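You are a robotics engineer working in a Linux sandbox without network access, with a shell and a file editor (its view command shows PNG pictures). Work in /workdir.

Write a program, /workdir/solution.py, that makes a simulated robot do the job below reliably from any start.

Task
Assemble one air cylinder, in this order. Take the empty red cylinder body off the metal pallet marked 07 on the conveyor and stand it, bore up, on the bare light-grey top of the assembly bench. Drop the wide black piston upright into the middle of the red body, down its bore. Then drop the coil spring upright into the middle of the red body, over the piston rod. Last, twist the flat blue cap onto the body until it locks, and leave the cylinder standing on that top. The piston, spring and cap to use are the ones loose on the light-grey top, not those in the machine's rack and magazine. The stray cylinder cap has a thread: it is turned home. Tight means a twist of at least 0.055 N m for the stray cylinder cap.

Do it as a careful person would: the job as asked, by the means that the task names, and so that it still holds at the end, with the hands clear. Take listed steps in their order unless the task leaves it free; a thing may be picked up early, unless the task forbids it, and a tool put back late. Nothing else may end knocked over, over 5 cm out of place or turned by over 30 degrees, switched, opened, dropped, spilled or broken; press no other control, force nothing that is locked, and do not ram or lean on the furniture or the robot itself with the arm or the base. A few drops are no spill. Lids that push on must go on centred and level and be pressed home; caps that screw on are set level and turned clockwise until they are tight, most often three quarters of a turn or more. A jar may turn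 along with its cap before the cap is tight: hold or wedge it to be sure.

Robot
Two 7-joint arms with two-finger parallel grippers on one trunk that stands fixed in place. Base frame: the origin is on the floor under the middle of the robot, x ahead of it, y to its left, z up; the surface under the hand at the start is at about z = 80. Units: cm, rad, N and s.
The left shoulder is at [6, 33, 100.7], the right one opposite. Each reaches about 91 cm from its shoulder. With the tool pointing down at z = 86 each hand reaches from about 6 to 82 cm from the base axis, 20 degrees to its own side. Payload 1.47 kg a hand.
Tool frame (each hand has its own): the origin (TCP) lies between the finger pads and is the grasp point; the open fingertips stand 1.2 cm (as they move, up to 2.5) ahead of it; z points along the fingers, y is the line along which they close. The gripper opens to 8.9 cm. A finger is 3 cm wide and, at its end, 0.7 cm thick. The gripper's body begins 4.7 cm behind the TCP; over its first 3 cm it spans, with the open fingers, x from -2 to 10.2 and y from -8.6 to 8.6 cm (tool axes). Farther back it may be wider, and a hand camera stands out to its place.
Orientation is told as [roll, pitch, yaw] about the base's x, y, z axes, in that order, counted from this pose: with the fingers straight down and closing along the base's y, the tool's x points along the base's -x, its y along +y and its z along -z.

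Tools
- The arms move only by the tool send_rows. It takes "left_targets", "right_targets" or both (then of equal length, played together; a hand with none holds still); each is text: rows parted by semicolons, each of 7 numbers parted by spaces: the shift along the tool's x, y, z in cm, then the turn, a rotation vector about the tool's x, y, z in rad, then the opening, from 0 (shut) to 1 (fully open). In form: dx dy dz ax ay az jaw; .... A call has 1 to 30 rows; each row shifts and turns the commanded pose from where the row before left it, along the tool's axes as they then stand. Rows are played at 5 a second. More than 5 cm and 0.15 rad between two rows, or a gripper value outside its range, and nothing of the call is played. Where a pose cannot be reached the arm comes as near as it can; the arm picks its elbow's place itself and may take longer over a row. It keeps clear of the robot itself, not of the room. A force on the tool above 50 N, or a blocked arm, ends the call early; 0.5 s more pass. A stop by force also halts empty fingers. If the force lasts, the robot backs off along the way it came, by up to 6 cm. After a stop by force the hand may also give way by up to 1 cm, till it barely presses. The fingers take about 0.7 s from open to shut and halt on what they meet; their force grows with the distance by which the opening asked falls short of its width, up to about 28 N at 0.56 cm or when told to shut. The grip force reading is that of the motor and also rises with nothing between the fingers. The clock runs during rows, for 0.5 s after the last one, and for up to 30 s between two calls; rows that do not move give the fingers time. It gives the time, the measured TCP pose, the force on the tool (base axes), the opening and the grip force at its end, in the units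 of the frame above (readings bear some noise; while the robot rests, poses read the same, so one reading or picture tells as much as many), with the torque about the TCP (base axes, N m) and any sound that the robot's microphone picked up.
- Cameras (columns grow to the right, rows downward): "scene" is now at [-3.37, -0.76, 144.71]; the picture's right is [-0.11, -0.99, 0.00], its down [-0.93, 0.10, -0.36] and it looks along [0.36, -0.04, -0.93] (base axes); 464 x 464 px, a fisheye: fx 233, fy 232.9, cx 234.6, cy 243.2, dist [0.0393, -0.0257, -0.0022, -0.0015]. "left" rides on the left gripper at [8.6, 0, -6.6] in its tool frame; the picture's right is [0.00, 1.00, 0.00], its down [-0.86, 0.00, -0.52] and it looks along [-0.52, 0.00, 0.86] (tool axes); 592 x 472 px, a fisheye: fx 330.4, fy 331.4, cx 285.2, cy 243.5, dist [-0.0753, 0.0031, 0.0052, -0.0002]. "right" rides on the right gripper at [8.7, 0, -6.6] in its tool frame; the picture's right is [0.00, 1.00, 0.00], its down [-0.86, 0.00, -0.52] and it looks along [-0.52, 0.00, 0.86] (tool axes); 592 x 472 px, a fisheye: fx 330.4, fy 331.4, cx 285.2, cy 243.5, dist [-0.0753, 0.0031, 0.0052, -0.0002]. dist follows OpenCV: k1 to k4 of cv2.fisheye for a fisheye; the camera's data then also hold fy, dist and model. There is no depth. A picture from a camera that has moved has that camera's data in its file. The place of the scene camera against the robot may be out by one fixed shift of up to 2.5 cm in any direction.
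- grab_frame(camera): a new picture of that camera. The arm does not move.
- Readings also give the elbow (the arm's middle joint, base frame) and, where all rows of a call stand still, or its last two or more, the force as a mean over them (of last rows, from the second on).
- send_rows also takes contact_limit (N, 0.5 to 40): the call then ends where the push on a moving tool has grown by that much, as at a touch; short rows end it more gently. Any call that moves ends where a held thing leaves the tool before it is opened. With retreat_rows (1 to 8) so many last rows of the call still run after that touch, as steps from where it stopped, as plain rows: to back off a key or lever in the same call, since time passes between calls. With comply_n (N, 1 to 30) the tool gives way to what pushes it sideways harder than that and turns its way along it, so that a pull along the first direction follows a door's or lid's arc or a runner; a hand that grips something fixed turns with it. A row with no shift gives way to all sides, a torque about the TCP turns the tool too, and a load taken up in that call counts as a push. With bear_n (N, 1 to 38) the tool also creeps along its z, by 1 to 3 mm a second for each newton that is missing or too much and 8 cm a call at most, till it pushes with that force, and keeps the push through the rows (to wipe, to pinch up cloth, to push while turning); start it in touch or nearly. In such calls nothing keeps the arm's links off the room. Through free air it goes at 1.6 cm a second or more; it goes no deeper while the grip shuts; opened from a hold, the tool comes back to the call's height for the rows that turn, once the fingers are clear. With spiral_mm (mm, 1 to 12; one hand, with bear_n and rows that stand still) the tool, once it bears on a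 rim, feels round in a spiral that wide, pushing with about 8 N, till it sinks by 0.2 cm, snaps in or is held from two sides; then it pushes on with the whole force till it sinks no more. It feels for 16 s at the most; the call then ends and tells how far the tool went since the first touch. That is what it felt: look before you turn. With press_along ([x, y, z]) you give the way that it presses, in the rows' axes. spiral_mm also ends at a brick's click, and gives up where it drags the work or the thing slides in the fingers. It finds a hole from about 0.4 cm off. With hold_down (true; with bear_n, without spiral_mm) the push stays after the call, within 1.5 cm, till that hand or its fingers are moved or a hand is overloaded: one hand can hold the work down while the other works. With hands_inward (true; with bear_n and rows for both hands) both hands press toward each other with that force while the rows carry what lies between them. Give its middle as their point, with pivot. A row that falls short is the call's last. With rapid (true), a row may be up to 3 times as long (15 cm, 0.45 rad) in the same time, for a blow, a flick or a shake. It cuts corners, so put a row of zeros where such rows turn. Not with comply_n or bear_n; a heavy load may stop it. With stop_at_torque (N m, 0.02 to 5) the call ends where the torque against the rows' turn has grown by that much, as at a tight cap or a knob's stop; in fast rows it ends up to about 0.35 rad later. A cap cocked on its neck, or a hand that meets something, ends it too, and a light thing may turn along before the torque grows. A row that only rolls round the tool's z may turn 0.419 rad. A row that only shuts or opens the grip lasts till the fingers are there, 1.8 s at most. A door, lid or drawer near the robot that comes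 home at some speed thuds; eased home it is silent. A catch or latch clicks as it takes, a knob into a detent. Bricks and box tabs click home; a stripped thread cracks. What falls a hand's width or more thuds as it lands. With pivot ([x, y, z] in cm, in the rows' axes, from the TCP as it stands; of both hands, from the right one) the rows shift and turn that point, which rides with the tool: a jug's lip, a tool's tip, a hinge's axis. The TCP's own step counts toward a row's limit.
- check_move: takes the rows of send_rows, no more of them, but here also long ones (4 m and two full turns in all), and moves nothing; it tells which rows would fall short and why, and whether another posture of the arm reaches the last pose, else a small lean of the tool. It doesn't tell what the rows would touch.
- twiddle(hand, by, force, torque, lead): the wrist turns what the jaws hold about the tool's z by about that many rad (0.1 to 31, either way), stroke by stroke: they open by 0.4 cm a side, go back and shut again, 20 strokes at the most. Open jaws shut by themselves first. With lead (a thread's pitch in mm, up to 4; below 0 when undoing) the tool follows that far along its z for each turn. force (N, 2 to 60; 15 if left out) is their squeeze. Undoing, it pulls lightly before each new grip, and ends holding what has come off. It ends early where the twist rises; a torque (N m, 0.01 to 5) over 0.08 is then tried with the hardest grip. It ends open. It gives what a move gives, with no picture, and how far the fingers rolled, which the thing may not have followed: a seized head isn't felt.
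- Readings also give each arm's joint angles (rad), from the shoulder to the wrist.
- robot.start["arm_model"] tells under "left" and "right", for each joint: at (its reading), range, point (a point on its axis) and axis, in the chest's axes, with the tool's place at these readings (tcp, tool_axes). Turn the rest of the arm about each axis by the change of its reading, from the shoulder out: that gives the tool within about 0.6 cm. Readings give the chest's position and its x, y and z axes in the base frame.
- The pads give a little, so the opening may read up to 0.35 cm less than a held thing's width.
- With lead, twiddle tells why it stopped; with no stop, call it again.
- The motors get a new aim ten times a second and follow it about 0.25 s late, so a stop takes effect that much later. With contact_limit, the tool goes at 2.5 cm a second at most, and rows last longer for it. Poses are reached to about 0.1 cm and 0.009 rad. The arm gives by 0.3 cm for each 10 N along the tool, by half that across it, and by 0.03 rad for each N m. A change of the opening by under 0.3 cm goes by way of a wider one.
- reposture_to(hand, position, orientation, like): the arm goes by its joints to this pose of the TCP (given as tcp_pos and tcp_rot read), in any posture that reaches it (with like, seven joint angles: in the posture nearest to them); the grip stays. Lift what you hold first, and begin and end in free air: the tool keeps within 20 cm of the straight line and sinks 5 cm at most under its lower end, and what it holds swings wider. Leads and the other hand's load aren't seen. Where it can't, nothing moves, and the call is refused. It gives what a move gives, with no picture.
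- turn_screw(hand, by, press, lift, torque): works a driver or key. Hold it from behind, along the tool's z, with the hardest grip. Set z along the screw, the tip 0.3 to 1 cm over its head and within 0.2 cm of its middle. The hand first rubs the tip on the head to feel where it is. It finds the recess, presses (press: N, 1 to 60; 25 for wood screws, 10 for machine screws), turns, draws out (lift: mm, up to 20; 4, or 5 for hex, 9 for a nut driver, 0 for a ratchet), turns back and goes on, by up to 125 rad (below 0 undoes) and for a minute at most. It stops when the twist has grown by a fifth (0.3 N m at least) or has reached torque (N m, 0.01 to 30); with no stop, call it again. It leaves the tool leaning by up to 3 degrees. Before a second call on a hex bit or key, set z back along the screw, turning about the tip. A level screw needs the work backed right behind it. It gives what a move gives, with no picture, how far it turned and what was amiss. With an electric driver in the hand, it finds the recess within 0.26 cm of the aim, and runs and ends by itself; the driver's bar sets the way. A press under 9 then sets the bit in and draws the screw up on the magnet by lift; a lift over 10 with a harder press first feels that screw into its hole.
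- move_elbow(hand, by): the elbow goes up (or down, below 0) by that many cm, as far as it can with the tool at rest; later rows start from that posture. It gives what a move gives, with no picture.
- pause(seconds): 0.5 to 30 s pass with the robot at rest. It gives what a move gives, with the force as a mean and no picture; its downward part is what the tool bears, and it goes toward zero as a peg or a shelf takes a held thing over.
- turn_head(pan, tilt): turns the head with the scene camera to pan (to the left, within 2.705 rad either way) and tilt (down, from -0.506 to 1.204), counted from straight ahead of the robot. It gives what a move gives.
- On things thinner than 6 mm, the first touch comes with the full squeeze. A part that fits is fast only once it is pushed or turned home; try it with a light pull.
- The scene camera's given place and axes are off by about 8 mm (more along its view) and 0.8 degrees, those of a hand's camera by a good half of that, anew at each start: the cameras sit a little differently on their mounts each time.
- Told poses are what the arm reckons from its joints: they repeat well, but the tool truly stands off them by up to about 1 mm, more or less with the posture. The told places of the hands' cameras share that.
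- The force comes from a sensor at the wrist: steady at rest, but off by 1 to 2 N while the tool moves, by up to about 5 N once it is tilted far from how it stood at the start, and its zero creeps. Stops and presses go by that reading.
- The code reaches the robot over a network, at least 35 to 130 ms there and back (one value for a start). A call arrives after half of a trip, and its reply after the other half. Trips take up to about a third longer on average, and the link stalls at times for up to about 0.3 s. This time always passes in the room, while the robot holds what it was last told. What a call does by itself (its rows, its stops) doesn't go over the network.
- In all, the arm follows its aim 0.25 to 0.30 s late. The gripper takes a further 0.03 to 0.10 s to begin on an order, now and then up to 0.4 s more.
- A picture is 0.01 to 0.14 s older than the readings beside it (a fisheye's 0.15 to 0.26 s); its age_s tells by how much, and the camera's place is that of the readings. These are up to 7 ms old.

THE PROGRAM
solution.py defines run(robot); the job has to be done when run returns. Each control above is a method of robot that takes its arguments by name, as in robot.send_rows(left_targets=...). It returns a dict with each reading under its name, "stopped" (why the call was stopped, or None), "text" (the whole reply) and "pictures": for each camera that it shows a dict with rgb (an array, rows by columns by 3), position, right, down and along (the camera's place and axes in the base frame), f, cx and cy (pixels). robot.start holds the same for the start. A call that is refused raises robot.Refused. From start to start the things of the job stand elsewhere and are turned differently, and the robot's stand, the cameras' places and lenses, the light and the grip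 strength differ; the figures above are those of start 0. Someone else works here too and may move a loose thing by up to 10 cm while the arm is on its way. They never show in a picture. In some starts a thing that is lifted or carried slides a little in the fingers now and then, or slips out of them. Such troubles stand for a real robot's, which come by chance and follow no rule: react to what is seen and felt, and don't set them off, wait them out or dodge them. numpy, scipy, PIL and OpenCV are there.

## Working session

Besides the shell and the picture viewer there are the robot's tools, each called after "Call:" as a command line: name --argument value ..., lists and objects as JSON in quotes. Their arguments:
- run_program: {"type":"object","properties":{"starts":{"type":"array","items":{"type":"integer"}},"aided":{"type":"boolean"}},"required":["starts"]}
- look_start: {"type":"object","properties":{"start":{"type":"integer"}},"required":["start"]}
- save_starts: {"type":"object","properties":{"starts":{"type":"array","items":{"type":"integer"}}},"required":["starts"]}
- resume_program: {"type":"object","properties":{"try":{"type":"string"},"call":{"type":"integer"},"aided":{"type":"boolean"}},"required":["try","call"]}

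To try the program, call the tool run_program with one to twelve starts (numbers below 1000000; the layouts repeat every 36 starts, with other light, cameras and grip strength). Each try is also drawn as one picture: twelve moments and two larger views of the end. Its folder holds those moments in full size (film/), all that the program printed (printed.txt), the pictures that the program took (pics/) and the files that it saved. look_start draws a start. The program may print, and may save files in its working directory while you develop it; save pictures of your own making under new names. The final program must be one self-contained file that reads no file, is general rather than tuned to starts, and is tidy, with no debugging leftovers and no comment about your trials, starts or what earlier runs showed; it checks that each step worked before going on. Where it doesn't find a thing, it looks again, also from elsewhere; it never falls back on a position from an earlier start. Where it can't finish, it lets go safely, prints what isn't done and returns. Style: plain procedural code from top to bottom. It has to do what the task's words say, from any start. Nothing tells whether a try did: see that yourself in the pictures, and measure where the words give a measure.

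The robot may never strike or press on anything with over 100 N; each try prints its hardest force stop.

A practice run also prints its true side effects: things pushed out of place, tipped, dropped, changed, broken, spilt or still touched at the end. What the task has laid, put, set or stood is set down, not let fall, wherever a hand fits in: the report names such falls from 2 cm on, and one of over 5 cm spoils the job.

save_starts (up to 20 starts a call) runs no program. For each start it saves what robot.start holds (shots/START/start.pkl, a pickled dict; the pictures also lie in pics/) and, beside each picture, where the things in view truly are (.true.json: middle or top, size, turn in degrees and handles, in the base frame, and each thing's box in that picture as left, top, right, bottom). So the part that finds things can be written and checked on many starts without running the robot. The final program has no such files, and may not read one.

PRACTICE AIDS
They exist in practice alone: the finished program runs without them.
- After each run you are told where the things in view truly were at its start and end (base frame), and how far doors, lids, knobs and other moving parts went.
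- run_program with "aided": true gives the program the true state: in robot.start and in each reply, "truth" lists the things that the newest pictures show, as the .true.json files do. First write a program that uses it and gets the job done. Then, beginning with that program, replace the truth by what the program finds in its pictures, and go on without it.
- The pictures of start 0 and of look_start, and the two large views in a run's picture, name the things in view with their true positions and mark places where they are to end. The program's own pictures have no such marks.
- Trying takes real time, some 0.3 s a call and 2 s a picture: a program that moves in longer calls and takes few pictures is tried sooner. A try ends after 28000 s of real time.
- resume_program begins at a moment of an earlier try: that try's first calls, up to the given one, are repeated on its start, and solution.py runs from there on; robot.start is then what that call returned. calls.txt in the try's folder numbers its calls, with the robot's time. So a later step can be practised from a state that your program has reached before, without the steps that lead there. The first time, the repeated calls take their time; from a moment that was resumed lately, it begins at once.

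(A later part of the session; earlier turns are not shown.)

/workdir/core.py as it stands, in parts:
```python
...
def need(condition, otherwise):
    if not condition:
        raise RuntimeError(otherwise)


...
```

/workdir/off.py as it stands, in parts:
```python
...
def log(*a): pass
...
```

View /workdir/v/a.png

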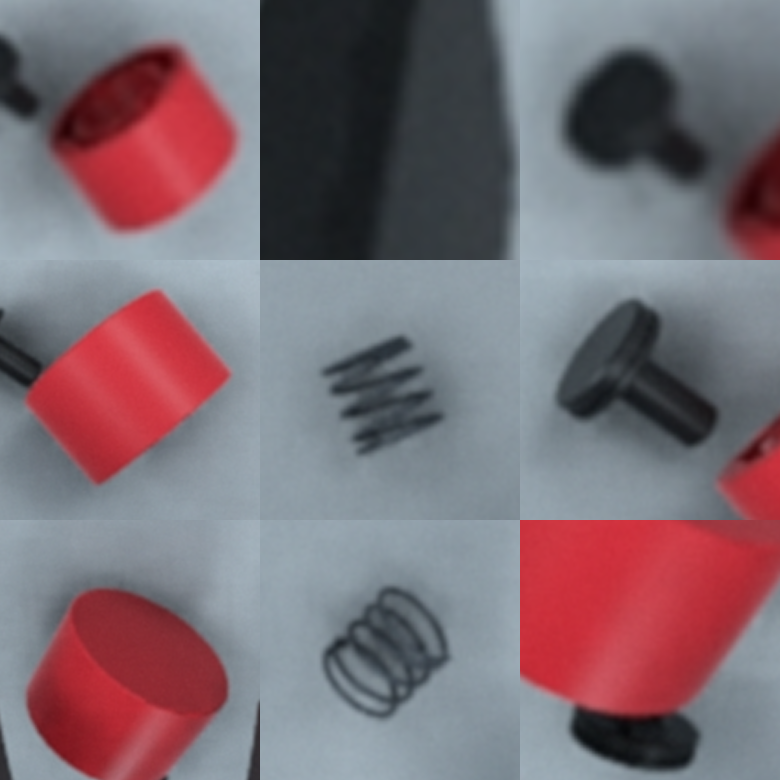

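```bash
cd /workdir; ls; cat build.sh; wc -l core.py find.py main.py dbg.py; cat core.py
```

```text
__pycache__
build.sh
calx.py
calx2.py
cam0.py
core.py
crop.py
dbg.py
det0.py
det1.py
find.py
find_v1.py
fit0.py
helix.py
hp.py
kin.py
lg.sh
lib0.py
main.py
main_v1.py
mont.py
o1.py
o2.py
o3.py
o4.py
o5.py
off.py
old
pics
runs
shots
sm.py
sol_keep.py
solution.py
start0
t1.py
t10.py
t2.py
t3.py
t4.py
t5.py
t6.py
t7.py
t8.py
t9.py
tab.py
up.py
v
x21.npy
cat core.py find.py main.py dbg.py > solution.py && python3 -m pyflakes solution.py 2>/dev/null; python3 -m py_compile solution.py
  290 core.py
  130 find.py
  322 main.py
   51 dbg.py
  793 total
"""Assembles one air cylinder with the left hand and its camera. Lengths are in cm, angles in rad."""
import numpy as np
import cv2
from scipy.ndimage import gaussian_filter1d, gaussian_gradient_magnitude, label, map_coordinates
from scipy.optimize import least_squares
from scipy.spatial.transform import Rotation

UP = np.array([0.0, 0.0, 1.0])
DOWNWARD = np.diag([-1.0, 1.0, -1.0])
CAMERA = np.array([8.6, 0.0, -6.6])
SHOULDER = np.array([6.0, 33.0])
HOME = [42.0, 12.0, 110.0]
FULL_GAP = 8.88
CELL = 0.1
ATTEMPTS = 7

# Each part as coaxial cylinders (radius, bottom, top) over its foot. "cylinder" is the cap on the body.
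SOLIDS = {
    "body": [(1.99, 0.0, 2.47)],
    "piston": [(0.975, 0.0, 0.45), (0.39, 0.45, 2.05)],
    "spring": [(0.75, 0.0, 1.4)],
    "cap": [(2.0, 0.43, 0.8)],
    "cylinder": [(2.0, 2.53, 2.9)],
}
# Edges on the body's top (radius, height, 1 where the red lies inside the edge).
RINGS = {"body": [(1.225, 2.43, 1), (1.07, 2.43, -1), (1.73, 2.47, -1)]}
# Height at which a part shows in a view from above.
LEVEL = {"body": 1.2, "piston": 0.5, "spring": 0.7, "cap": 0.6, "cylinder": 2.7}
# Width in the fingers, opening on the way down, height of the fingertips, places along the fingers' width.
GRIP = {
    "body": {"width": 4.0, "open": 5.6, "tips": 0.9, "offsets": (0.0,)},
    "piston": {"width": 0.77, "open": 2.6, "tips": 1.25, "offsets": (0.7, 0.0, -0.8)},
    "spring": {"width": 1.48, "open": 2.4, "tips": 0.7, "offsets": (0.7, 0.0, -0.8)},
    "cap": {"width": 4.0, "open": 5.0, "tips": 0.47, "offsets": (0.0,)},
}
state = {}


def need(condition, otherwise):
    if not condition:
        raise RuntimeError(otherwise)


# ---------------------------------------------------------------- the arm

def turn(axis, angle):
    return Rotation.from_rotvec(np.asarray(axis, float) * angle).as_matrix()


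def facing(yaw, lean=0.0):
    """Tool axes with the fingers down, leaning toward the camera's side by lean."""
    return turn(UP, yaw) @ DOWNWARD @ turn([0, 1, 0], lean)


def finger_gap():
    return state["reply"]["left_finger_gap"]


def tip_reach(gap):
    """How far the fingertips stand ahead of the TCP at an opening."""
    return np.sqrt(5.5 ** 2 - (gap / 2 - 0.9) ** 2) - 2.97


def tool():
    axes = Rotation.from_euler("xyz", state["reply"]["left_tcp_rot"]).as_matrix() @ DOWNWARD
    return np.array(state["reply"]["left_tcp_pos"]) + state["drift"], axes


def heading():
    across = tool()[1][:, 1]
    return (np.arctan2(-across[0], across[1]) + 0.6) % (2 * np.pi) - 0.6


def tip_height():
    return tool()[0][2] - tip_reach(finger_gap())


def play(rows, **options):
    """Send rows of six numbers with the present opening. Gives the reason of a stop, or None."""
    for first in range(0, len(rows), 30):
        text = "; ".join(" ".join("%.5f" % v for v in [*row, state["jaw"]]) for row in rows[first:first + 30])
        state["reply"] = state["robot"].send_rows(left_targets=text, **options)
        if state["reply"]["stopped"]:
            return state["reply"]["stopped"]
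    return None


def move(place=None, axes=None, gap=None, step=4.0, rest=0, **options):
    start, begin = tool()
    way = np.zeros(3) if place is None else place - start
    spin = np.zeros(3) if axes is None else Rotation.from_matrix(begin.T @ axes).as_rotvec()
    if gap is not None:
        state["jaw"] = gap / FULL_GAP
    count = int(max(1, np.ceil(np.linalg.norm(way) / step), np.ceil(np.linalg.norm(spin) / 0.14)))
    rows = [[*((begin @ turn(spin, i / count)).T @ way / count), *(spin / count)] for i in range(count)]
    return play(rows + [[0] * 6] * rest, **options)


def go(place, yaw, lean=0.0, slack=1.0, **options):
    """Go to a pose, rolling the way that the wrist allows, and check that the hand got there."""
    if abs(yaw - heading()) > 2.5:
        go((tool()[0] + place) / 2, (yaw + heading()) / 2, lean, 8.0)
    stopped = move(place, facing(yaw, lean), **options)
    need(not stopped, stopped)
    need(np.linalg.norm(tool()[0] - place) < slack, "the arm fell short")


def rise(height):
    place = tool()[0]
    if place[2] < state["bench"] + height - 0.5:
        move(np.r_[place[:2], state["bench"] + height], step=2.0)


def touch(depth, limit=3.0):
    """Sink slowly by at most the depth. Tells whether something was felt."""
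    stopped = move(tool()[0] - UP * depth, step=0.12, contact_limit=limit)
    need(not stopped or "left the tool" not in stopped, stopped)
    return bool(stopped)


def twist(angles, force, **options):
    """Roll clockwise, row by row, while pushing down."""
    return play([[0, 0, 0, 0, 0, angle] for angle in angles], bear_n=force, **options)


def set_posture(hand, place, axes, like):
    angles = Rotation.from_matrix(axes @ DOWNWARD).as_euler("xyz")
    state["reply"] = state["robot"].reposture_to(hand=hand, position=place, orientation=angles.tolist(), like=like)


def go_home():
    """Bring the arm high over the bench, in the posture from which the wrist rolls freely."""
    rise(30)
    move(np.array(HOME))
    set_posture("left", HOME, facing(np.pi, 0.3), [0.5, 0, 0, 1.8, 0, 1.3, 0.5])


# ---------------------------------------------------------------- the camera

def told_axes(picture):
    u, _, vt = np.linalg.svd(np.stack([picture["right"], picture["down"], picture["along"]], 1))
    return u @ vt


def mounted(picture, error):
    """A picture with its camera's place and axes corrected by a shift and a turn."""
    told = told_axes(picture)
    return dict(picture, origin=picture["position"] + told @ error[:3], axes=told @ turn(error[3:], 1))


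def project(view, points):
    local = (np.asarray(points) - view["origin"]) @ view["axes"]
    radius = np.hypot(local[..., 0], local[..., 1]) + 1e-9
    angle = np.arctan2(radius, local[..., 2])
    scale = angle * np.polyval([*view["dist"][::-1], 1.0], angle ** 2) / radius
    return local[..., :2] * scale[..., None] * [view["f"], view["fy"]] + [view["cx"], view["cy"]]


def unhidden(view):
    """Mask of the pixels that show neither the gripper nor the lens's rim."""
    mask = np.zeros(view["rgb"].shape[:2], np.uint8)
    cv2.circle(mask, (int(view["cx"]), int(view["cy"])), int(view["f"] * 0.97), 1, -1)
    place, axes = view["tool"]
    half, tip = finger_gap() / 2, tip_reach(finger_gap())
    boxes = [(1.55, half - 0.05, half + 0.8, tip + 0.05, -4), (1.5, half, half + 1.4, tip - 1.1, -4),
             (1.8, half, half + 2.0, tip - 3.4, -4.7), (1.8, half, half + 5.0, tip - 4.4, -4.7),
             (2.6, 0, 5.5, -4.2, -5)]
    for side in (-1, 1):
        for x, y0, y1, z0, z1 in boxes:
            corners = np.array([[a, side * b, c] for a in (-x, x) for b in (y0, y1) for c in (z0, z1)])
            hull = cv2.convexHull(project(view, place + corners @ axes.T).round().astype(np.int32))
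            cv2.fillConvexPoly(mask, hull, 0)
    return cv2.erode(mask, np.ones((5, 5), np.uint8)) > 0


def look():
    """Take a picture, and bring the tool's reading in line with the camera's told place."""
    picture = state["robot"].grab_frame(camera="left")["pictures"]["left"]
    view = mounted(picture, state["mount"])
    view["tool"] = tool()
    if state["seat"]:
        seat, seat_axes = state["seat"]
        axes = told_axes(picture) @ seat_axes.T
        view["tool"] = picture["position"] - axes @ seat, axes
        state["drift"] = view["tool"][0] - state["reply"]["left_tcp_pos"]
    view["free"] = unhidden(view)
    return view


def look_from(place, height, lean=0.3):
    """Look with the camera straight over a place and the hand on the side where there is room."""
    near = place[0] < 30 or np.linalg.norm(place[:2] - SHOULDER) < 38
    yaw = 0.1 if near and height < 25 else np.pi
    target = place + UP * height - facing(yaw, lean) @ CAMERA
    rise(min(target[2] - state["bench"], 7))
    go(target, yaw, lean, slack=8.0, rest=2)
    return look()


# ---------------------------------------------------------------- fitting outlines

def likeness(view, name):
    """Picture, in linear light, that is higher on a part than around it."""
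    if name not in view:
        light = (view["rgb"].astype(np.float32) / 255) ** 2.2
        light /= np.median(light[view["free"]])
        weights = {"body": [1, -1, 0], "cap": [-1, 0, 0], "cylinder": [-1, 0, 0]}.get(name, [-1 / 3] * 3)
        view[name] = light @ np.array(weights, np.float32)
    return view[name]


def outline(view, name, foot, axes, rings):
    """Points of a part's visible edges: in its own axes, in the picture, and normals that point off the part."""
    angles = np.linspace(0, 2 * np.pi, 72, endpoint=False)
    pieces = [(r, z0, z1, 1) for r, z0, z1 in SOLIDS[name]]
    if rings:
        pieces += [(r, z, z, sign) for r, z, sign in RINGS.get(name, [])]
    loops = []
    for r, z0, z1, sign in pieces:
        own = np.vstack([np.c_[r * np.cos(angles), r * np.sin(angles), np.full(72, z)] for z in (z0, z1)])
        pixels = project(view, foot + own @ axes.T)
        order = cv2.convexHull(pixels.astype(np.float32), returnPoints=False)[:, 0]
        order = np.r_[order, order[0]]
        way = np.r_[0, np.cumsum(np.linalg.norm(np.diff(pixels[order], axis=0), axis=1))]
        at = np.linspace(0, way[-1], max(20, int(way[-1] / 3)), endpoint=False)
        table = np.c_[own, pixels][order]
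        here, ahead, behind = (np.stack([np.interp((at + d) % way[-1], way, column) for column in table.T], 1)
                               for d in (0, 1.5, -1.5))
        normal = sign * (ahead - behind)[:, [4, 3]] * [1, -1]
        loops.append(np.c_[here, normal / np.linalg.norm(normal, axis=1)[:, None]])
    solids = [loop[:, 3:5].astype(np.float32) for loop in loops[:len(SOLIDS[name])]]
    for i in range(len(solids)):
        for other in solids[:i] + solids[i + 1:]:
            loops[i] = loops[i][[cv2.pointPolygonTest(other, (u, v), True) < -1.5 for u, v in loops[i][:, 3:5]]]
    points = np.vstack(loops)
    seen = map_coordinates(view["free"].astype(np.uint8), points[:, [4, 3]].T, order=0) > 0
    return points[seen, :3], points[seen, 3:5], points[seen, 5:]


def edges(view, name, foot, axes, reach, rings):
    """Measured edges near the expected ones: own points, normals, places along the normals, number looked for."""
    own, pixels, normal = outline(view, name, foot, axes, rings)
    picture = likeness(view, name)
    steps = np.arange(-reach - 2, reach + 2.01, 0.25)
    profile = 0
    for aside in (-1, 0, 1):
        spots = pixels[:, None] + steps[:, None] * normal[:, None] + aside * (normal[:, ::-1] * [-1, 1])[:, None]
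        profile = profile + map_coordinates(picture, [spots[..., 1], spots[..., 0]], order=1, mode="nearest") / 3
    fall = -4 * gaussian_filter1d(profile, 3, axis=1, order=1, mode="nearest")
    peak = (fall[:, 8:-8] >= fall[:, 7:-9]) & (fall[:, 8:-8] >= fall[:, 9:-7])
    strength = fall[:, 8:-8] * peak
    if name == "spring":
        # Of the coil's many edges the outermost strong one is its outline.
        strength = (strength > 0.45 * strength.max(1, keepdims=True, initial=0)) * np.arange(1, peak.shape[1] + 1)
    best, each = np.argmax(strength, 1) + 8, np.arange(len(own))
    before, top, after = (fall[each, best + d] for d in (-1, 0, 1))
    offset = steps[best] + 0.125 * np.clip((before - after) / np.minimum(before - 2 * top + after, -1e-6), -1, 1)
    good = peak[each, best - 8] & (top > 0.012)
    return own[good], normal[good], ((pixels * normal).sum(1) + offset)[good], len(own)


def fit(view, name, pose_of, guess, reaches=(8, 4, 2), stiffness=0.1):
    """Fit the numbers of pose_of to a part's edges. Gives them and the share of the outline that agrees."""
    numbers, share = np.r_[guess, 0.0], 0.0
    for reach in reaches:
        own, normal, found, sought = edges(view, name, *pose_of(numbers[:-1]), reach, reach < 5)
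        if len(own) < 8:
            return numbers[:-1], 0.0

        def misses(x):
            foot, axes = pose_of(x[:-1])
            return (project(view, foot + own @ axes.T) * normal).sum(1) - found - x[-1]

        numbers = least_squares(lambda x: np.r_[misses(x), stiffness * (x[:-1] - guess), 4 * x[-1]], numbers,
                                loss="cauchy", f_scale=max(0.4, reach / 5)).x
        share = (np.abs(misses(numbers)) < 0.9).sum() / sought
    return numbers[:-1], share


def fit_standing(view, name, foot):
    """Foot of an upright part near a rough place of known height, and the share of its outline that agrees."""
    fits = [fit(view, name, lambda x: (np.r_[x, foot[2]], np.eye(3)), foot[:2] + aside)
            for aside in ((0, 0), (0.35, 0), (-0.35, 0), (0, 0.35), (0, -0.35))]
    place, share = max(fits, key=lambda result: result[1])
    return np.r_[place, foot[2]], share


def fit_upright(view, name, foot, stiffness):
    """The same for an upright part of unknown height."""
    return fit(view, name, lambda x: (x, np.eye(3)), foot, (10, 6, 4, 2), stiffness)
```

```bash
cd /workdir; cat find.py; cat dbg.py
```

```text
# ---------------------------------------------------------------- finding things

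def plan_view(view, centre, half):
    """The picture laid out on a level plane through the centre: colours, mask of what is seen, places."""
    span = np.arange(-half, half + CELL / 2, CELL)
    places = centre + np.stack(np.broadcast_arrays(span[:, None], span[None], 0.0), -1)
    pixels = project(view, places).astype(np.float32)
    colours = cv2.remap(view["rgb"].astype(np.float32) + 4, pixels, None, cv2.INTER_LINEAR, None, cv2.BORDER_REPLICATE)
    seen = cv2.remap(view["free"].astype(np.uint8), pixels, None, cv2.INTER_NEAREST) > 0
    return colours / np.median(view["rgb"][view["free"]] + 4.0, axis=0), seen, places


def disc(radius):
    size = 2 * int(round(radius / CELL)) + 1
    return cv2.getStructuringElement(cv2.MORPH_ELLIPSE, (size, size))


def roughness(colours):
    return gaussian_gradient_magnitude(np.log(colours.mean(2)), 1.5) / CELL


def learn_top(view):
    """Widen the known outline of the bench top by the largest plain patch in a view from above."""
    colours, seen, places = plan_view(view, np.r_[view["origin"][:2], state["bench"]], 28)
    plain = cv2.morphologyEx((seen & (roughness(colours) < 0.1)).astype(np.uint8), cv2.MORPH_OPEN, disc(1.0))
    patches = label(plain)[0]
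    patch = patches == 1 + np.argmax(np.bincount(patches.ravel(), minlength=2)[1:])
    points = places[patch, :2].astype(np.float32)
    state["top"] = cv2.convexHull(np.vstack([points, state["top"]]))[:, 0]


def inside_top(place):
    return cv2.pointPolygonTest(state["top"], (float(place[0]), float(place[1])), True)


def coloured_blobs(view, name, centre, half):
    """Middles and widths of the red or blue blobs on a level plane, largest first."""
    colours, seen, places = plan_view(view, centre, half)
    red, green, blue = np.moveaxis(colours, 2, 0)
    mask = red > 1.7 * np.maximum(green, blue) if name == "body" else (blue > 2 * red) & (blue > 1.3 * green)
    mask = cv2.morphologyEx((mask & seen).astype(np.uint8), cv2.MORPH_CLOSE, disc(0.2))
    blobs = []
    for contour in cv2.findContours(mask, cv2.RETR_EXTERNAL, cv2.CHAIN_APPROX_NONE)[0]:
        (column, row), sides, _ = cv2.minAreaRect(contour)
        area = cv2.contourArea(contour)
        if min(sides) * CELL > 1.2 and area > 0.55 * sides[0] * sides[1] and max(sides) < 2.2 * min(sides):
            blobs.append((area, places[0, 0] + CELL * np.array([row, column, 0]), (min(sides) + 1) * CELL))
    return [blob[1:] for blob in sorted(blobs, key=lambda blob: -blob[0])]


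def dark_spots(view, centre, half):
    """Places and depths of the small spots that are darker than what lies round them, deepest first."""
    colours, seen, places = plan_view(view, centre, half)
    grey = colours.mean(2)
    middle, smooth = cv2.GaussianBlur(grey, (0, 0), 0.35 / CELL), cv2.GaussianBlur(grey, (0, 0), 0.15 / CELL)
    angles = np.linspace(0, 2 * np.pi, 16, endpoint=False)
    steps = np.round(1.6 / CELL * np.c_[np.cos(angles), np.sin(angles)]).astype(int)
    ring = np.array([np.roll(smooth, step, (0, 1)) for step in steps])
    around = np.minimum(np.maximum(ring[:8], ring[8:]).min(0), np.sort(ring, 0)[5])
    depth = (1 - middle / around) * cv2.erode(seen.astype(np.uint8), disc(1.0), borderValue=0)
    tint = cv2.dilate(cv2.GaussianBlur(np.ptp(colours, axis=2) / (grey + 0.3), (0, 0), 0.3 / CELL), disc(0.8))
    peaks = (depth == cv2.dilate(depth, disc(1.2))) & (depth > 0.18) & (tint < 0.4)
    ring = np.sort(ring[:, peaks], 0)
    alone = (ring[1] - middle[peaks]) / (ring[12] - middle[peaks])
    return sorted(zip(places[peaks], depth[peaks], alone), key=lambda spot: -spot[2])


def sighted(view, name, centre, half):
    """Scores and rough places of what may be the named part on the bench top, likeliest first."""
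    centre = np.r_[centre[:2], state["bench"] + LEVEL[name]]
    if name not in ("piston", "spring"):
        spots = [(1.0, place) for place, width in coloured_blobs(view, name, centre, half) if 2.2 < width < 5.6]
    else:
        spots = [(alone + 0.2 * min(inside_top(place), 0), place) for place, depth, alone in dark_spots(view, centre, half)
                 if (depth > 0.57) == (name == "piston")]
    spots = [(score, np.r_[place[:2], state["bench"]]) for score, place in spots if inside_top(place) > -2.5]
    return sorted(spots, key=lambda spot: -spot[0])


def free_spot(view):
    """A place on the bare top that is in easy reach and far from everything else."""
    colours, seen, places = plan_view(view, np.array([40.0, 8.0, state["bench"]]), 20)
    plain = (seen & (roughness(colours) < 0.15)).astype(np.uint8)
    room = cv2.distanceTransform(plain, cv2.DIST_L2, 5) * CELL
    merit = np.minimum(room, 7.0) - 0.2 * np.linalg.norm(places[..., :2] - [40, 8], axis=2)
    best = np.unravel_index(np.argmax(merit), merit.shape)
    need(room[best] > 3.5 and inside_top(places[best]) > 4, "no free place on the bench top")
    return places[best]


def clear_grip(view, name, foot):
    """Yaw and offset along the fingers' width that keep the open hand clear of the part's neighbours."""
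    colours, seen, places = plan_view(view, foot, 6)
    near = (places - foot)[..., :2]
    top = np.zeros(seen.shape, np.uint8)
    cv2.fillConvexPoly(top, ((state["top"] - places[0, 0, :2]) / CELL)[:, ::-1].round().astype(np.int32), 1)
    outside = cv2.distanceTransform(1 - top, cv2.DIST_L2, 5) * CELL
    apart = np.linalg.norm(near, axis=2) > SOLIDS[name][0][0] + 0.45
    clutter = (roughness(colours) > 0.5) & seen & apart & (cv2.erode(top, disc(0.4)) > 0)
    choices = []
    for yaw in np.arange(0, 2.7, 0.2):
        axes = facing(yaw)
        along, across = np.moveaxis(near @ axes[:2, :2], 2, 0)
        overhang = max(0.0, -inside_top(foot + 10 * axes[:, 0]) - 1) * (yaw > 1.6)
        for rank, offset in enumerate(GRIP[name]["offsets"]):
            beside = np.maximum(np.abs(along + offset) - 1.5, 0)
            beyond = np.maximum(np.abs(np.abs(across) - GRIP[name]["open"] / 2 - 0.7) - 0.7, 0)
            clearance = np.hypot(beside, beyond)
            crowding = 10 * np.maximum(0.8 - clearance[clutter], 0).sum() * CELL ** 2 + outside[clearance == 0].max()
            tried = sum(3 * max(0.0, 1 - abs(yaw - at) - abs(offset - by) / 2) for at, by in state["blocked"])
            choices.append((crowding + overhang + tried + 0.3 * rank + 0.2 * abs(yaw - 1.2), yaw, offset))
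    return min(choices)[1:]


def contents(view, foot):
    """What shows in the body's bore from straight above: its red floor, the piston, or the spring round the rod."""
    colours, _, places = plan_view(view, foot + UP * 2.1, 1.2)
    apart = np.linalg.norm((places - foot)[..., :2], axis=2)
    red, green, _ = np.median(colours[apart < 0.8], axis=0)
    rod = np.median(colours[apart < 0.3, 1])
    angles = np.linspace(0, 2 * np.pi, 24, endpoint=False)
    middles = np.argwhere(apart < 0.36).T[:, :, None]
    rings = map_coordinates(colours[..., 1], middles + 0.68 / CELL * np.array([[np.cos(angles)], [np.sin(angles)]]), order=1)
    ring = np.percentile(rings, 25, axis=1).max()
    log('contents', round(red / green, 2), round(ring / rod, 2))
    if red > 2.5 * green:
        return []
    return ["piston", "spring"] if ring > 0.5 * rod else ["piston"]

import pickle as _pk
np.set_printoptions(precision=3, suppress=True, linewidth=200)
_shots = []
_log = open('log.txt', 'w')
def log(*a): print(*a, file=_log, flush=True)
_last = {}
def tr(tag, *names):
    out = []
    for t in _last.get('truth') or []:
        if any(n in t['name'] for n in names):
            out.append('%s %s yaw %s tilt %s %s' % (t['name'].split()[-1], t['centre'], t.get('yaw'), t.get('tilt'), {k: v for k, v in t.items() if k not in ('name', 'centre', 'yaw', 'tilt', 'foot_top_z', 'size', 'box')} or ''))
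    log('   T', tag, ' | '.join(out))
def true_foot(n):
    for t in _last['truth']:
        if n in t['name']: return np.r_[t['centre'][:2], t['foot_top_z'][0]]
class Spy:
    def __init__(s, r): s.r = r; s.start = r.start; s.Refused = r.Refused; _last['truth'] = r.start.get('truth'); s.n = 0
    def __getattr__(s, k):
        def f(**kw):
            r = getattr(s.r, k)(**kw); s.n += 1
            if r.get('truth') is not None: _last['truth'] = r['truth']
            if k == 'grab_frame':
                import sys
                fr = sys._getframe(2)
                if fr.f_code.co_name == 'look_from': fr = fr.f_back
                _shots.append(dict(tag=fr.f_code.co_name, n=s.n, cam=kw['camera'], pic=dict(r['pictures'][kw['camera']]), r={a: b for a, b in state['reply'].items() if a != 'pictures'}, truth=r.get('truth'), mount=state['mount'], seat=state['seat'], bench=state.get('bench'), held=state.get('held'), top=state.get('top'), body=state.get('body')))
                log('  #%d pic %d %s' % (s.n, len(_shots) - 1, fr.f_code.co_name))
            else:
                h = kw.get('hand') or ('left' if 'left_targets' in kw else 'right' if 'right_targets' in kw else 'left')
                extra = r['text'].split('head pan')[-1].split('\n', 1)[1:]
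                log('  #%d %.1f %s %s' % (s.n, r['time'], k[:4], h[0]), r[h + '_tcp_pos'], r[h + '_tcp_rot'], 'F', r[h + '_force'], 'T', r[h + '_wrist_torque'], 'g', r[h + '_finger_gap'], r[h + '_grip_force'], ' / '.join(extra).replace('\n', ' / ')[:260].replace('the commanded pose is now the measured one', '').replace('the force on the tool changed by as much as was asked; the commanded pose now lies on the row\'s line, as far along as the tool got', 'TOUCH'))
                held = state.get('held')
                for t in r.get('truth') or []:
                    n = t['name'].split()[-1]
                    if n in SOLIDS and 'centre' in t:
                        now = (t['centre'], t.get('tilt', 0))
                        if held and held[0] == n:
                            A = Rotation.from_euler('xyz', r[h + '_tcp_rot']).as_matrix() @ DOWNWARD
                            log('      in hand', n, (A.T @ (np.array(t['centre']) - r[h + '_tcp_pos'])).round(2), 'tilt', t.get('tilt', 0), t['centre'])
                        elif n in _last and (np.abs(np.array(now[0]) - _last[n][0]).max() > 0.15 or abs(now[1] - _last[n][1]) > 3):
                            log('      CHANGED', n, _last[n], now)
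                        _last[n] = now
            return r
        return f
_run = run
def run(robot):
    try:
        _run(Spy(robot))
    finally:
        _pk.dump(_shots, open('shots.pkl', 'wb'))
```

```bash
cd /workdir; cat main.py
```

```text
def body_seen(view):
    """Foot of the red body on the conveyor, from its size in a view from above, or None."""
    for place, width in coloured_blobs(view, "body", view["origin"] - UP * 20, 22):
        top = view["origin"] + (place - view["origin"]) * 4.0 / width
        if top[2] > state["bench"] + 8:
            foot, share = fit_upright(view, "body", top - UP * 2.3, 0.3)
            log('body seen', top, foot, share)
            if share > 0.5:
                return foot
    return None


def survey(name):
    """Look over the bench top from one place after another. Gives the likeliest places of a part."""
    spots = []
    for x, y in ((46, 12), (38, -6), (56, 0), (34, 20), (46, -16)):
        view = look_from(np.array([x, y, state["bench"]]), 34, 0.4)
        learn_top(view)
        spots += sighted(view, name, view["origin"], 26)
        if any(score > (0.2 if name == "piston" else 0.6) for score, _ in spots):
            break
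    return [place for score, place in sorted(spots, key=lambda spot: -spot[0]) if score > 0][:4]


def inspect(name, place):
    """Look closely at a place. Gives the foot of the part that stands there, or None, and the view."""
    view = look_from(place, 16)
    for score, rough in sighted(view, name, place, 8)[:2]:
        foot, share = fit_standing(view, name, rough)
        log('inspect', name, round(score, 2), foot, share)
        if share > 0.55:
            if np.linalg.norm(foot - place) > 1.5:
                view = look_from(foot, 16)
                foot, share = fit_standing(view, name, foot)
            return (foot if share > 0.55 else None), view
    return None, view


def locate(name, expected=None):
    """Foot of a part on the bench top and a view from straight above it."""
    foot, view = (None, None) if expected is None else inspect(name, expected)
    places = survey(name) if foot is None else []
    while foot is None and places:
        foot, view = inspect(name, places.pop(0))
    need(foot is not None, "the %s is not to be seen standing on the bench top" % name)
    return foot, view


def look_into_body():
    state["body"], view = locate("body", state["body"])
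    return contents(view, state["body"])


def calibrate(foot):
    """Find how the camera sits on its mount from several views of the cap."""
    views, seen = [], []
    for yaw, back, height in ((2.9, 0, 11), (2.0, 3, 8), (1.4, 7, 7), (0.7, 4, 7), (0.1, 0, 6.5)):
        go(foot + UP * height - back * facing(yaw)[:, 0], yaw, slack=3.0, gap=FULL_GAP, rest=2)
        views.append(look())
        spots = sighted(views[-1], "cap", foot, 6)
        need(spots, "the cap has been moved")
        place, share = fit_upright(views[-1], "cap", spots[0][1], 1.0)
        need(share > 0.4, "the cap is not clear to see")
        seen.append(edges(views[-1], "cap", place, np.eye(3), 2, False))

    def misses(x):
        return [(project(mounted(view, x[:6]), own + np.r_[x[6:8], foot[2]]) * normal).sum(1) - found - x[8]
                for view, (own, normal, found, _) in zip(views, seen)]

    x = np.r_[np.zeros(6), foot[:2], 0.0]
    for loss in ("linear", "cauchy"):
        x = least_squares(lambda x: np.r_[np.concatenate(misses(x)), x[:3], 60 * x[3:6]], x, loss=loss, f_scale=0.5).x
    worst = sorted(np.median(np.abs(miss)) for miss in misses(x))
    log('calibrated', round(worst[-1], 2), x[:6])
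    need(worst[-1] < 0.6, "the views of the cap do not agree")
    terms = np.vstack([np.c_[view["tool"][1], np.eye(3)[:, :2]] for view in views])
    seat = np.linalg.lstsq(terms, np.concatenate([view["position"] - view["tool"][0] for view in views]), rcond=None)[0]
    seat_axes = Rotation.from_matrix([view["tool"][1].T @ told_axes(view) for view in views]).mean().as_matrix()
    state["mount"], state["seat"] = x[:6], (seat[:3], seat_axes)


# ---------------------------------------------------------------- handling parts

def holds(name):
    return state["jaw"] == 0 and abs(finger_gap() - GRIP[name]["width"]) < 0.3


def held_foot():
    place, axes = tool()
    return place + axes @ state["held"][1]


def held_height():
    return held_foot()[2] - state["bench"]


def grasp(name, foot):
    """Shut the fingers on a part, which centres it between them, and note where its foot is in the tool's axes."""
    move(gap=0)
    need(holds(name), "the %s was missed" % name)
    place, axes = tool()
    state["held"] = name, axes.T @ (foot - place) * [1, 0, 1]
    log('own', axes.T @ (foot - place))


def carry(foot, yaw, lean=0.0, step=3.0, **options):
    name, own = state["held"]
    go(foot - facing(yaw, lean) @ own, yaw, lean, step=step, **options)
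    need(holds(name), "the %s slipped out of the fingers" % name)


def release():
    name, state["held"] = state["held"][0], None
    move(gap=GRIP[name]["width"] + 1.0)
    move(tool()[0] + UP * 2.0, step=1.0)


def set_down(spot):
    name = state["held"][0]
    move(tool()[0] + (spot - held_foot()) * [1, 1, 0], step=3.0)
    need(holds(name), "the %s slipped out of the fingers" % name)
    move(tool()[0] + UP * (1.0 - held_height()), contact_limit=4)
    need(holds(name), "the %s slipped out of the fingers" % name)
    need(held_height() < 1.8 and touch(2.0), "the %s did not meet the bench" % name)
    need(holds(name), "the %s slipped out of the fingers" % name)
    release()


def take_from_conveyor():
    """Grip the body on its pallet and bring it over the bench. Gives the hand's yaw and lean, or None."""
    yaw, lean = np.pi, 0.26
    rise(20)
    go(np.array([50, 20, state["bench"] + 30]), yaw, 0.4, gap=6.0)
    foot, places = None, [(65, 36), (52, 36), (74, 40)]
    while foot is None and places:
        foot = body_seen(look_from(np.r_[places.pop(0), state["bench"]], 42, 0.4))
    if foot is None:
        go(np.array([46, 14, state["bench"] + 30]), yaw, 0.4)
        return None
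    foot = body_seen(look_from(foot, 16.5, lean))
    need(foot is not None, "the body has been moved")
    place = foot + UP * 1.15 - facing(yaw, lean)[:, 2] * tip_reach(4.0)
    go(place + UP * 3.5, yaw, lean)
    move(place, contact_limit=4)
    need(tool()[0][2] < place[2] + 0.5, "the fingers met something over the pallet")
    grasp("body", foot)
    carry(foot + UP * 2.0, yaw, lean, step=1.0)
    carry(np.array([49, 18, foot[2] + 2.0]), yaw, lean)
    return yaw, lean


def pick(name, foot, view):
    """Grip a part that stands on the bench and lift it over the body's height. Gives the hand's yaw and lean."""
    grip = GRIP[name]
    yaw, offset = clear_grip(view, name, foot)
    log('grip', round(yaw, 1), offset)
    aside = -offset * facing(yaw)[:, 0]
    go(foot + aside + UP * 6.5, yaw, gap=grip["open"] + 1.5, rest=2)
    view = look()
    foot, share = fit_standing(view, name, foot)
    log('over', name, foot, round(share, 2))
    need(share > 0.45, "the %s has been moved" % name)
    go(foot + aside + UP * 6.0, yaw, gap=grip["open"])
    if not move(foot + aside + UP * (tip_reach(grip["open"]) + 0.4), contact_limit=3):
        touch(0.8)
    if tip_height() > foot[2] + 0.3:
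        state["blocked"].append((yaw, offset))
    need(abs(tip_height() - foot[2]) < 0.3, "the fingers did not reach the bench beside the %s" % name)
    log('floor', round(tip_height() - foot[2], 2))
    foot = fit_standing(view, name, np.r_[foot[:2], tip_height()])[0]
    go(foot + aside + UP * (grip["tips"] + tip_reach(grip["width"])), yaw)
    grasp(name, foot)
    state["spare"] = foot
    carry(foot + UP * 3.1, yaw, step=1.0)
    return yaw, 0.0


def hover(yaw):
    """Carry the held part beside the body, find the body anew and bring the part over its bore."""
    carry(state["body"] + UP * 3.1 - 4.8 * facing(yaw)[:, 0], yaw, rest=2)
    foot, share = fit_standing(look(), "body", state["body"])
    log('body', foot, round(share, 2))
    need(share > 0.5, "the body has been moved")
    state["body"] = foot
    carry(foot + UP * 3.0, yaw, step=1.6)


def enter_bore(name, yaw):
    """Lower the held part into the bore. Where it meets the rim, lift it a little and try close by."""
    for hop in range(14):
        carry(state["body"] + UP * 2.7 + turn(UP, 2.4 * hop) @ [0.02 * hop, 0, 0], yaw)
        need(touch(GRIP[name]["tips"] + 0.7, 2.0), "the body was not felt")
        log('depth (%d)' % hop, round(held_height(), 2))
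        need(holds(name), "the %s slipped out of the fingers" % name)
        if held_height() < 2.05:
            return
        need(held_height() < 2.62, "the %s has slid in the fingers" % name)
        move(tool()[0] + UP * 0.25)
    raise RuntimeError("the %s did not enter the bore" % name)


def let_go():
    """Set down what the hand still holds, lift the hand clear and open it."""
    move()
    for aside in ((0, 0, 0), (-5, 0, 0), (0, -5, 0)):
        if state["held"] and holds(state["held"][0]):
            try:
                move(tool()[0] + UP * max(0.0, 3.1 - held_height()), step=1.0)
                set_down(state["spare"] + aside)
            except RuntimeError:
                move()
    if state["jaw"] == 0:
        move(gap=min(finger_gap() + 1.0, FULL_GAP))
    state["held"] = None
    move(tool()[0] + UP * 2.0, step=1.0)
    rise(8)
    move(gap=FULL_GAP)


# ---------------------------------------------------------------- the steps

def prepare():
    """Bring the arms into easy postures, feel the height of the bench top and calibrate the camera."""
    set_posture("right", [30.0, -38.0, 115.0], facing(-1.57), [0, -0.3, 0, 1.4, 0, 1.6, -1.5])
    go_home()
    view = look_from(np.array([46, 12, state["bench"]]), 34, 0.4)
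    learn_top(view)
    state["spare"] = free_spot(view)
    places = [place for _, place in sighted(view, "cap", view["origin"], 26)] or survey("cap")
    need(places, "the cap is not to be seen on the bench top")
    go(state["spare"] + UP * 7, 2.4, gap=4.0)
    go(state["spare"] + UP * 3.5, 2.4, contact_limit=4)
    need(touch(2.5) and abs(tip_height() - state["bench"]) < 0.6, "the bench top was not felt")
    state["bench"] = tip_height()
    spots = sighted(look_from(places[0], 18), "cap", places[0], 12)
    need(spots, "the cap has been moved")
    calibrate(spots[0][1])


def stand_body():
    pose = take_from_conveyor() if state["body"] is None else None
    state["body"] = state["spare"]
    if pose is None:
        pose = pick("body", *locate("body"))
    carry(np.array([34, 8, state["bench"] + 3.5]), *pose, rest=1)
    state["body"] = state["spare"] = free_spot(look())
    set_down(state["body"])
    need(not look_into_body(), "the body is not empty")


def drop_in(name):
    if name not in look_into_body():
        pick(name, *locate(name))
        hover(1.2)
        enter_bore(name, 1.2)
        release()
        need(name in look_into_body(), "the %s does not show in the bore" % name)


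def screw_cap_on():
    """Set the cap level on the body, push till its thread takes and turn it by the rim till the body follows."""
    if inspect("cylinder", state["body"])[0] is not None:
        return
    need(len(look_into_body()) == 2, "piston and spring do not show in the bore")
    pick("cap", *locate("cap"))
    hover(2.4)
    carry(state["body"] + UP * 2.8, 2.4)
    need(touch(1.2), "the body was not felt")
    log('depth', round(held_height(), 2))
    twist([0] * 4, 8)
    log('depth', round(held_height(), 2))
    need(holds("cap") and 1.8 < held_height() < 2.27, "the cap did not take")
    twist([0.1] * 9, 8)
    state["body"] = np.r_[held_foot()[:2], state["bench"]]
    release()
    state["body"] = locate("cylinder", state["body"])[0]


def tighten_cap():
    """Press the cylinder onto the bench with the fingertips, so that the body holds, and turn the cap tight."""
    state["body"] = locate("cylinder", state["body"])[0]
    go(state["body"] + UP * 6.4, 2.4, gap=1.4)
    need(touch(1.5), "the cap was not felt")
    log('top', round(tip_height() - state['bench'], 2))
    twist([0] * 8 + [0.03] * 4, 24)
    stopped = twist([0] * 4 + [0.03] * 25, 24, stop_at_torque=0.08)
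    need(stopped and "torque" in stopped, "the cap's twist stayed low")
    move(tool()[0] + UP * 0.6)
    need(touch(1.5) and abs(tip_height() - state["bench"] - 2.9) < 0.18, "the cap does not sit home on the body")
    log('top', round(tip_height() - state['bench'], 2))
    locate("cylinder", state["body"])


def persist(step, *arguments):
    """Run a step until its own checks pass."""
    state["blocked"] = []
    for attempt in range(ATTEMPTS):
        try:
            if attempt:
                let_go()
                go_home()
            step(*arguments)
            return True
        except (RuntimeError, state["robot"].Refused) as trouble:
            print("%s: %s" % (step.__name__, str(trouble).split(";")[0]))
            log('TROUBLE', trouble)
    return False


def run(robot):
    state.update(robot=robot, reply=robot.start, jaw=1.0, mount=np.zeros(6), seat=None, drift=np.zeros(3),
                 bench=80.0, top=np.zeros((0, 2), np.float32), held=None, body=None)
    steps = [("finding the bench and the parts", prepare), ("standing the body on the bench", stand_body),
             ("dropping the piston in", drop_in, "piston"), ("dropping the spring in", drop_in, "spring"),
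             ("screwing the cap on", screw_cap_on), ("tightening the cap", tighten_cap)]
    while steps and persist(*steps[0][1:]):
        steps.pop(0)
    let_go()
    rise(20)
    print("Not done: " + ", ".join(step[0] for step in steps) if steps else "The cylinder is assembled.")
```

```bash
cd /workdir; python3 - <<'E'
s=open('main.py').read()
s=s.replace("""    log('calibrated', round(worst[-1], 2), x[:6])
    need(worst[-1] < 0.6, "the views of the cap do not agree")""","""    log('calibrated', np.round(worst, 2), x[:6])
    need(worst[-2] < 0.5 and worst[-1] < 2.0, "the views of the cap do not agree")""")
open('main.py','w').write(s)
E
sh build.sh; cat sm.py; cat off.py; cat t10.py; ls runs | tail -8
```

```text
import sys,glob,re
# sm.py run-prefix [keys] : one compact line per event
keys=sys.argv[2].split(',') if len(sys.argv)>2 else ['TROUBLE','CHANGED','depth','held','grip','calib','top']
for d in sorted(glob.glob('runs/%s*'%sys.argv[1])):
    out=[];n=''
    for l in open(d+'/log.txt'):
        m=re.match(r'\s+#(\d+)',l)
        if m: n=m.group(1); continue
        l=re.sub(r'\s+',' ',l.strip())
        if any(l.startswith(k) for k in keys):
            l=re.sub(r'(\d\.\d\d)\d+',r'\1',l).replace('stopped in row','row').replace('; the commanded pose is now the measured one','').replace(' (left hand): the held thing left the tool',' SLIP')
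            if l.startswith('calib'): l=l.split('[')[0]
            out.append(('#'+n+' ' if l[0].isupper() else '')+l[:90])
    print('==',d[5:],n,'calls:',' | '.join(out))
import pickle,sys
from core import *
import core
from crop import sheet
np.set_printoptions(precision=3,suppress=True,linewidth=170)
def load(run): return pickle.load(open(f'{run}/shots.pkl','rb'))
class _R:
    def grab_frame(s,camera): return {'pictures':{'left':s.pic}}
def log(*a): pass
def view_of(q):
    m,s=q['mount'],q['seat']
    if isinstance(m,dict): m,s=m.get('left',np.zeros(6)),s.get('left')
    r=_R(); r.pic=q['pic']
    state.update(robot=r,reply=q['r'],mount=m,seat=s,drift=np.zeros(3),bench=q.get('bench') or 80.0,top=q.get('top'),blocked=[])
    return look()
def tfoot(q,n):
    for t in q['truth']:
        if n in t['name']: return np.r_[t['centre'][:2],t['foot_top_z'][0]]
def overlay(v,name,foot,axes=np.eye(3),half=3.0,size=300,rings=True,label=''):
    P=foot+axes[:,2]*0.8; uv=project(v,P); r=half*v['f']/np.linalg.norm(P-v['origin']); s=size/2/r
    M=np.array([[s,0,size/2-s*uv[0]],[0,s,size/2-s*uv[1]]])
    im=cv2.warpAffine(v['rgb'][...,::-1],M,(size,size),flags=cv2.INTER_CUBIC)
    if name:
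        for u in outline(v,name,foot,axes,rings)[1]@M[:,:2].T+M[:,2]: cv2.circle(im,tuple(int(a*16) for a in u),12,(0,255,255),-1,cv2.LINE_AA,4)
    cv2.putText(im,label,(3,14),0,.45,(0,255,0))
    return im
def lay(name, spot, yaw):
    foot, view = locate(name)
    w = GRIP[name]["width"] if name != "piston" else 0.77
    a = facing(np.pi, -0.35)
    tips = {"spring": 1.0, "piston": 1.4, "body": 1.2}[name]
    go(foot + UP * 8, 0.1, -0.35, gap=GRIP[name]["open"])
    go(foot + UP * tips - facing(0.1, -0.35)[:, 2] * tip_reach(w), 0.1, -0.35, step=1.0)
    grasp(name, foot)
    rise(9)
    go(np.r_[spot, state["bench"] + 7], yaw, 1.05)
    touch(7)
    move(gap=w + 2, rest=2); state["held"] = None
    rise(12)
    tr('laid', name); go_home()


def run(robot):
    state.update(robot=robot, reply=robot.start, jaw=1.0, mount=np.zeros(6), seat=None, drift=np.zeros(3),
                 bench=80.0, top=np.zeros((0, 2), np.float32), held=None, body=None)
    persist(prepare)
    for xy in ((38, 4), (30, 18)):
        for yaw in (0.1, 0.7, 1.3, 1.9):
            go(np.r_[xy, 92], yaw, 0, gap=1.5, slack=9)
            s = move(np.r_[xy, 88], facing(yaw, 1.15)); s2 = move(np.r_[xy, 81], facing(yaw, 1.15), contact_limit=3)
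            print(xy, yaw, s, bool(s2), tool()[0].round(1), round(float(np.arccos(-tool()[1][2, 2])), 2), np.round(state["reply"]["left_joint angles"], 1))
            rise(12)
    go_home()
    persist(stand_body)
    persist(lay,"body", (38, 0), 0.7); persist(lay,"spring", (33, 19), 0.5); persist(lay,"piston", (42, 10), 1.3)
    look_from(np.array([46, 12, state["bench"]]), 34, 0.4)
    for n in ("body", "spring", "piston"):
        t = [t for t in _last["truth"] if n in t["name"]][0]; print(t["name"], t["centre"], t.get("tilt"), t["yaw"])
    T = {n: true_foot(n) for n in ("body", "spring", "piston")}
    for n, p in T.items():
        look_from(p, 16)
        go(p + UP * 6.5, 1.2, gap=5, rest=2, slack=9); look()
    rise(20)
017_start1015
017_start1023
017_start1024
018_start1005
019_start1010
020_start1010
021_start1010
022_start1010
```

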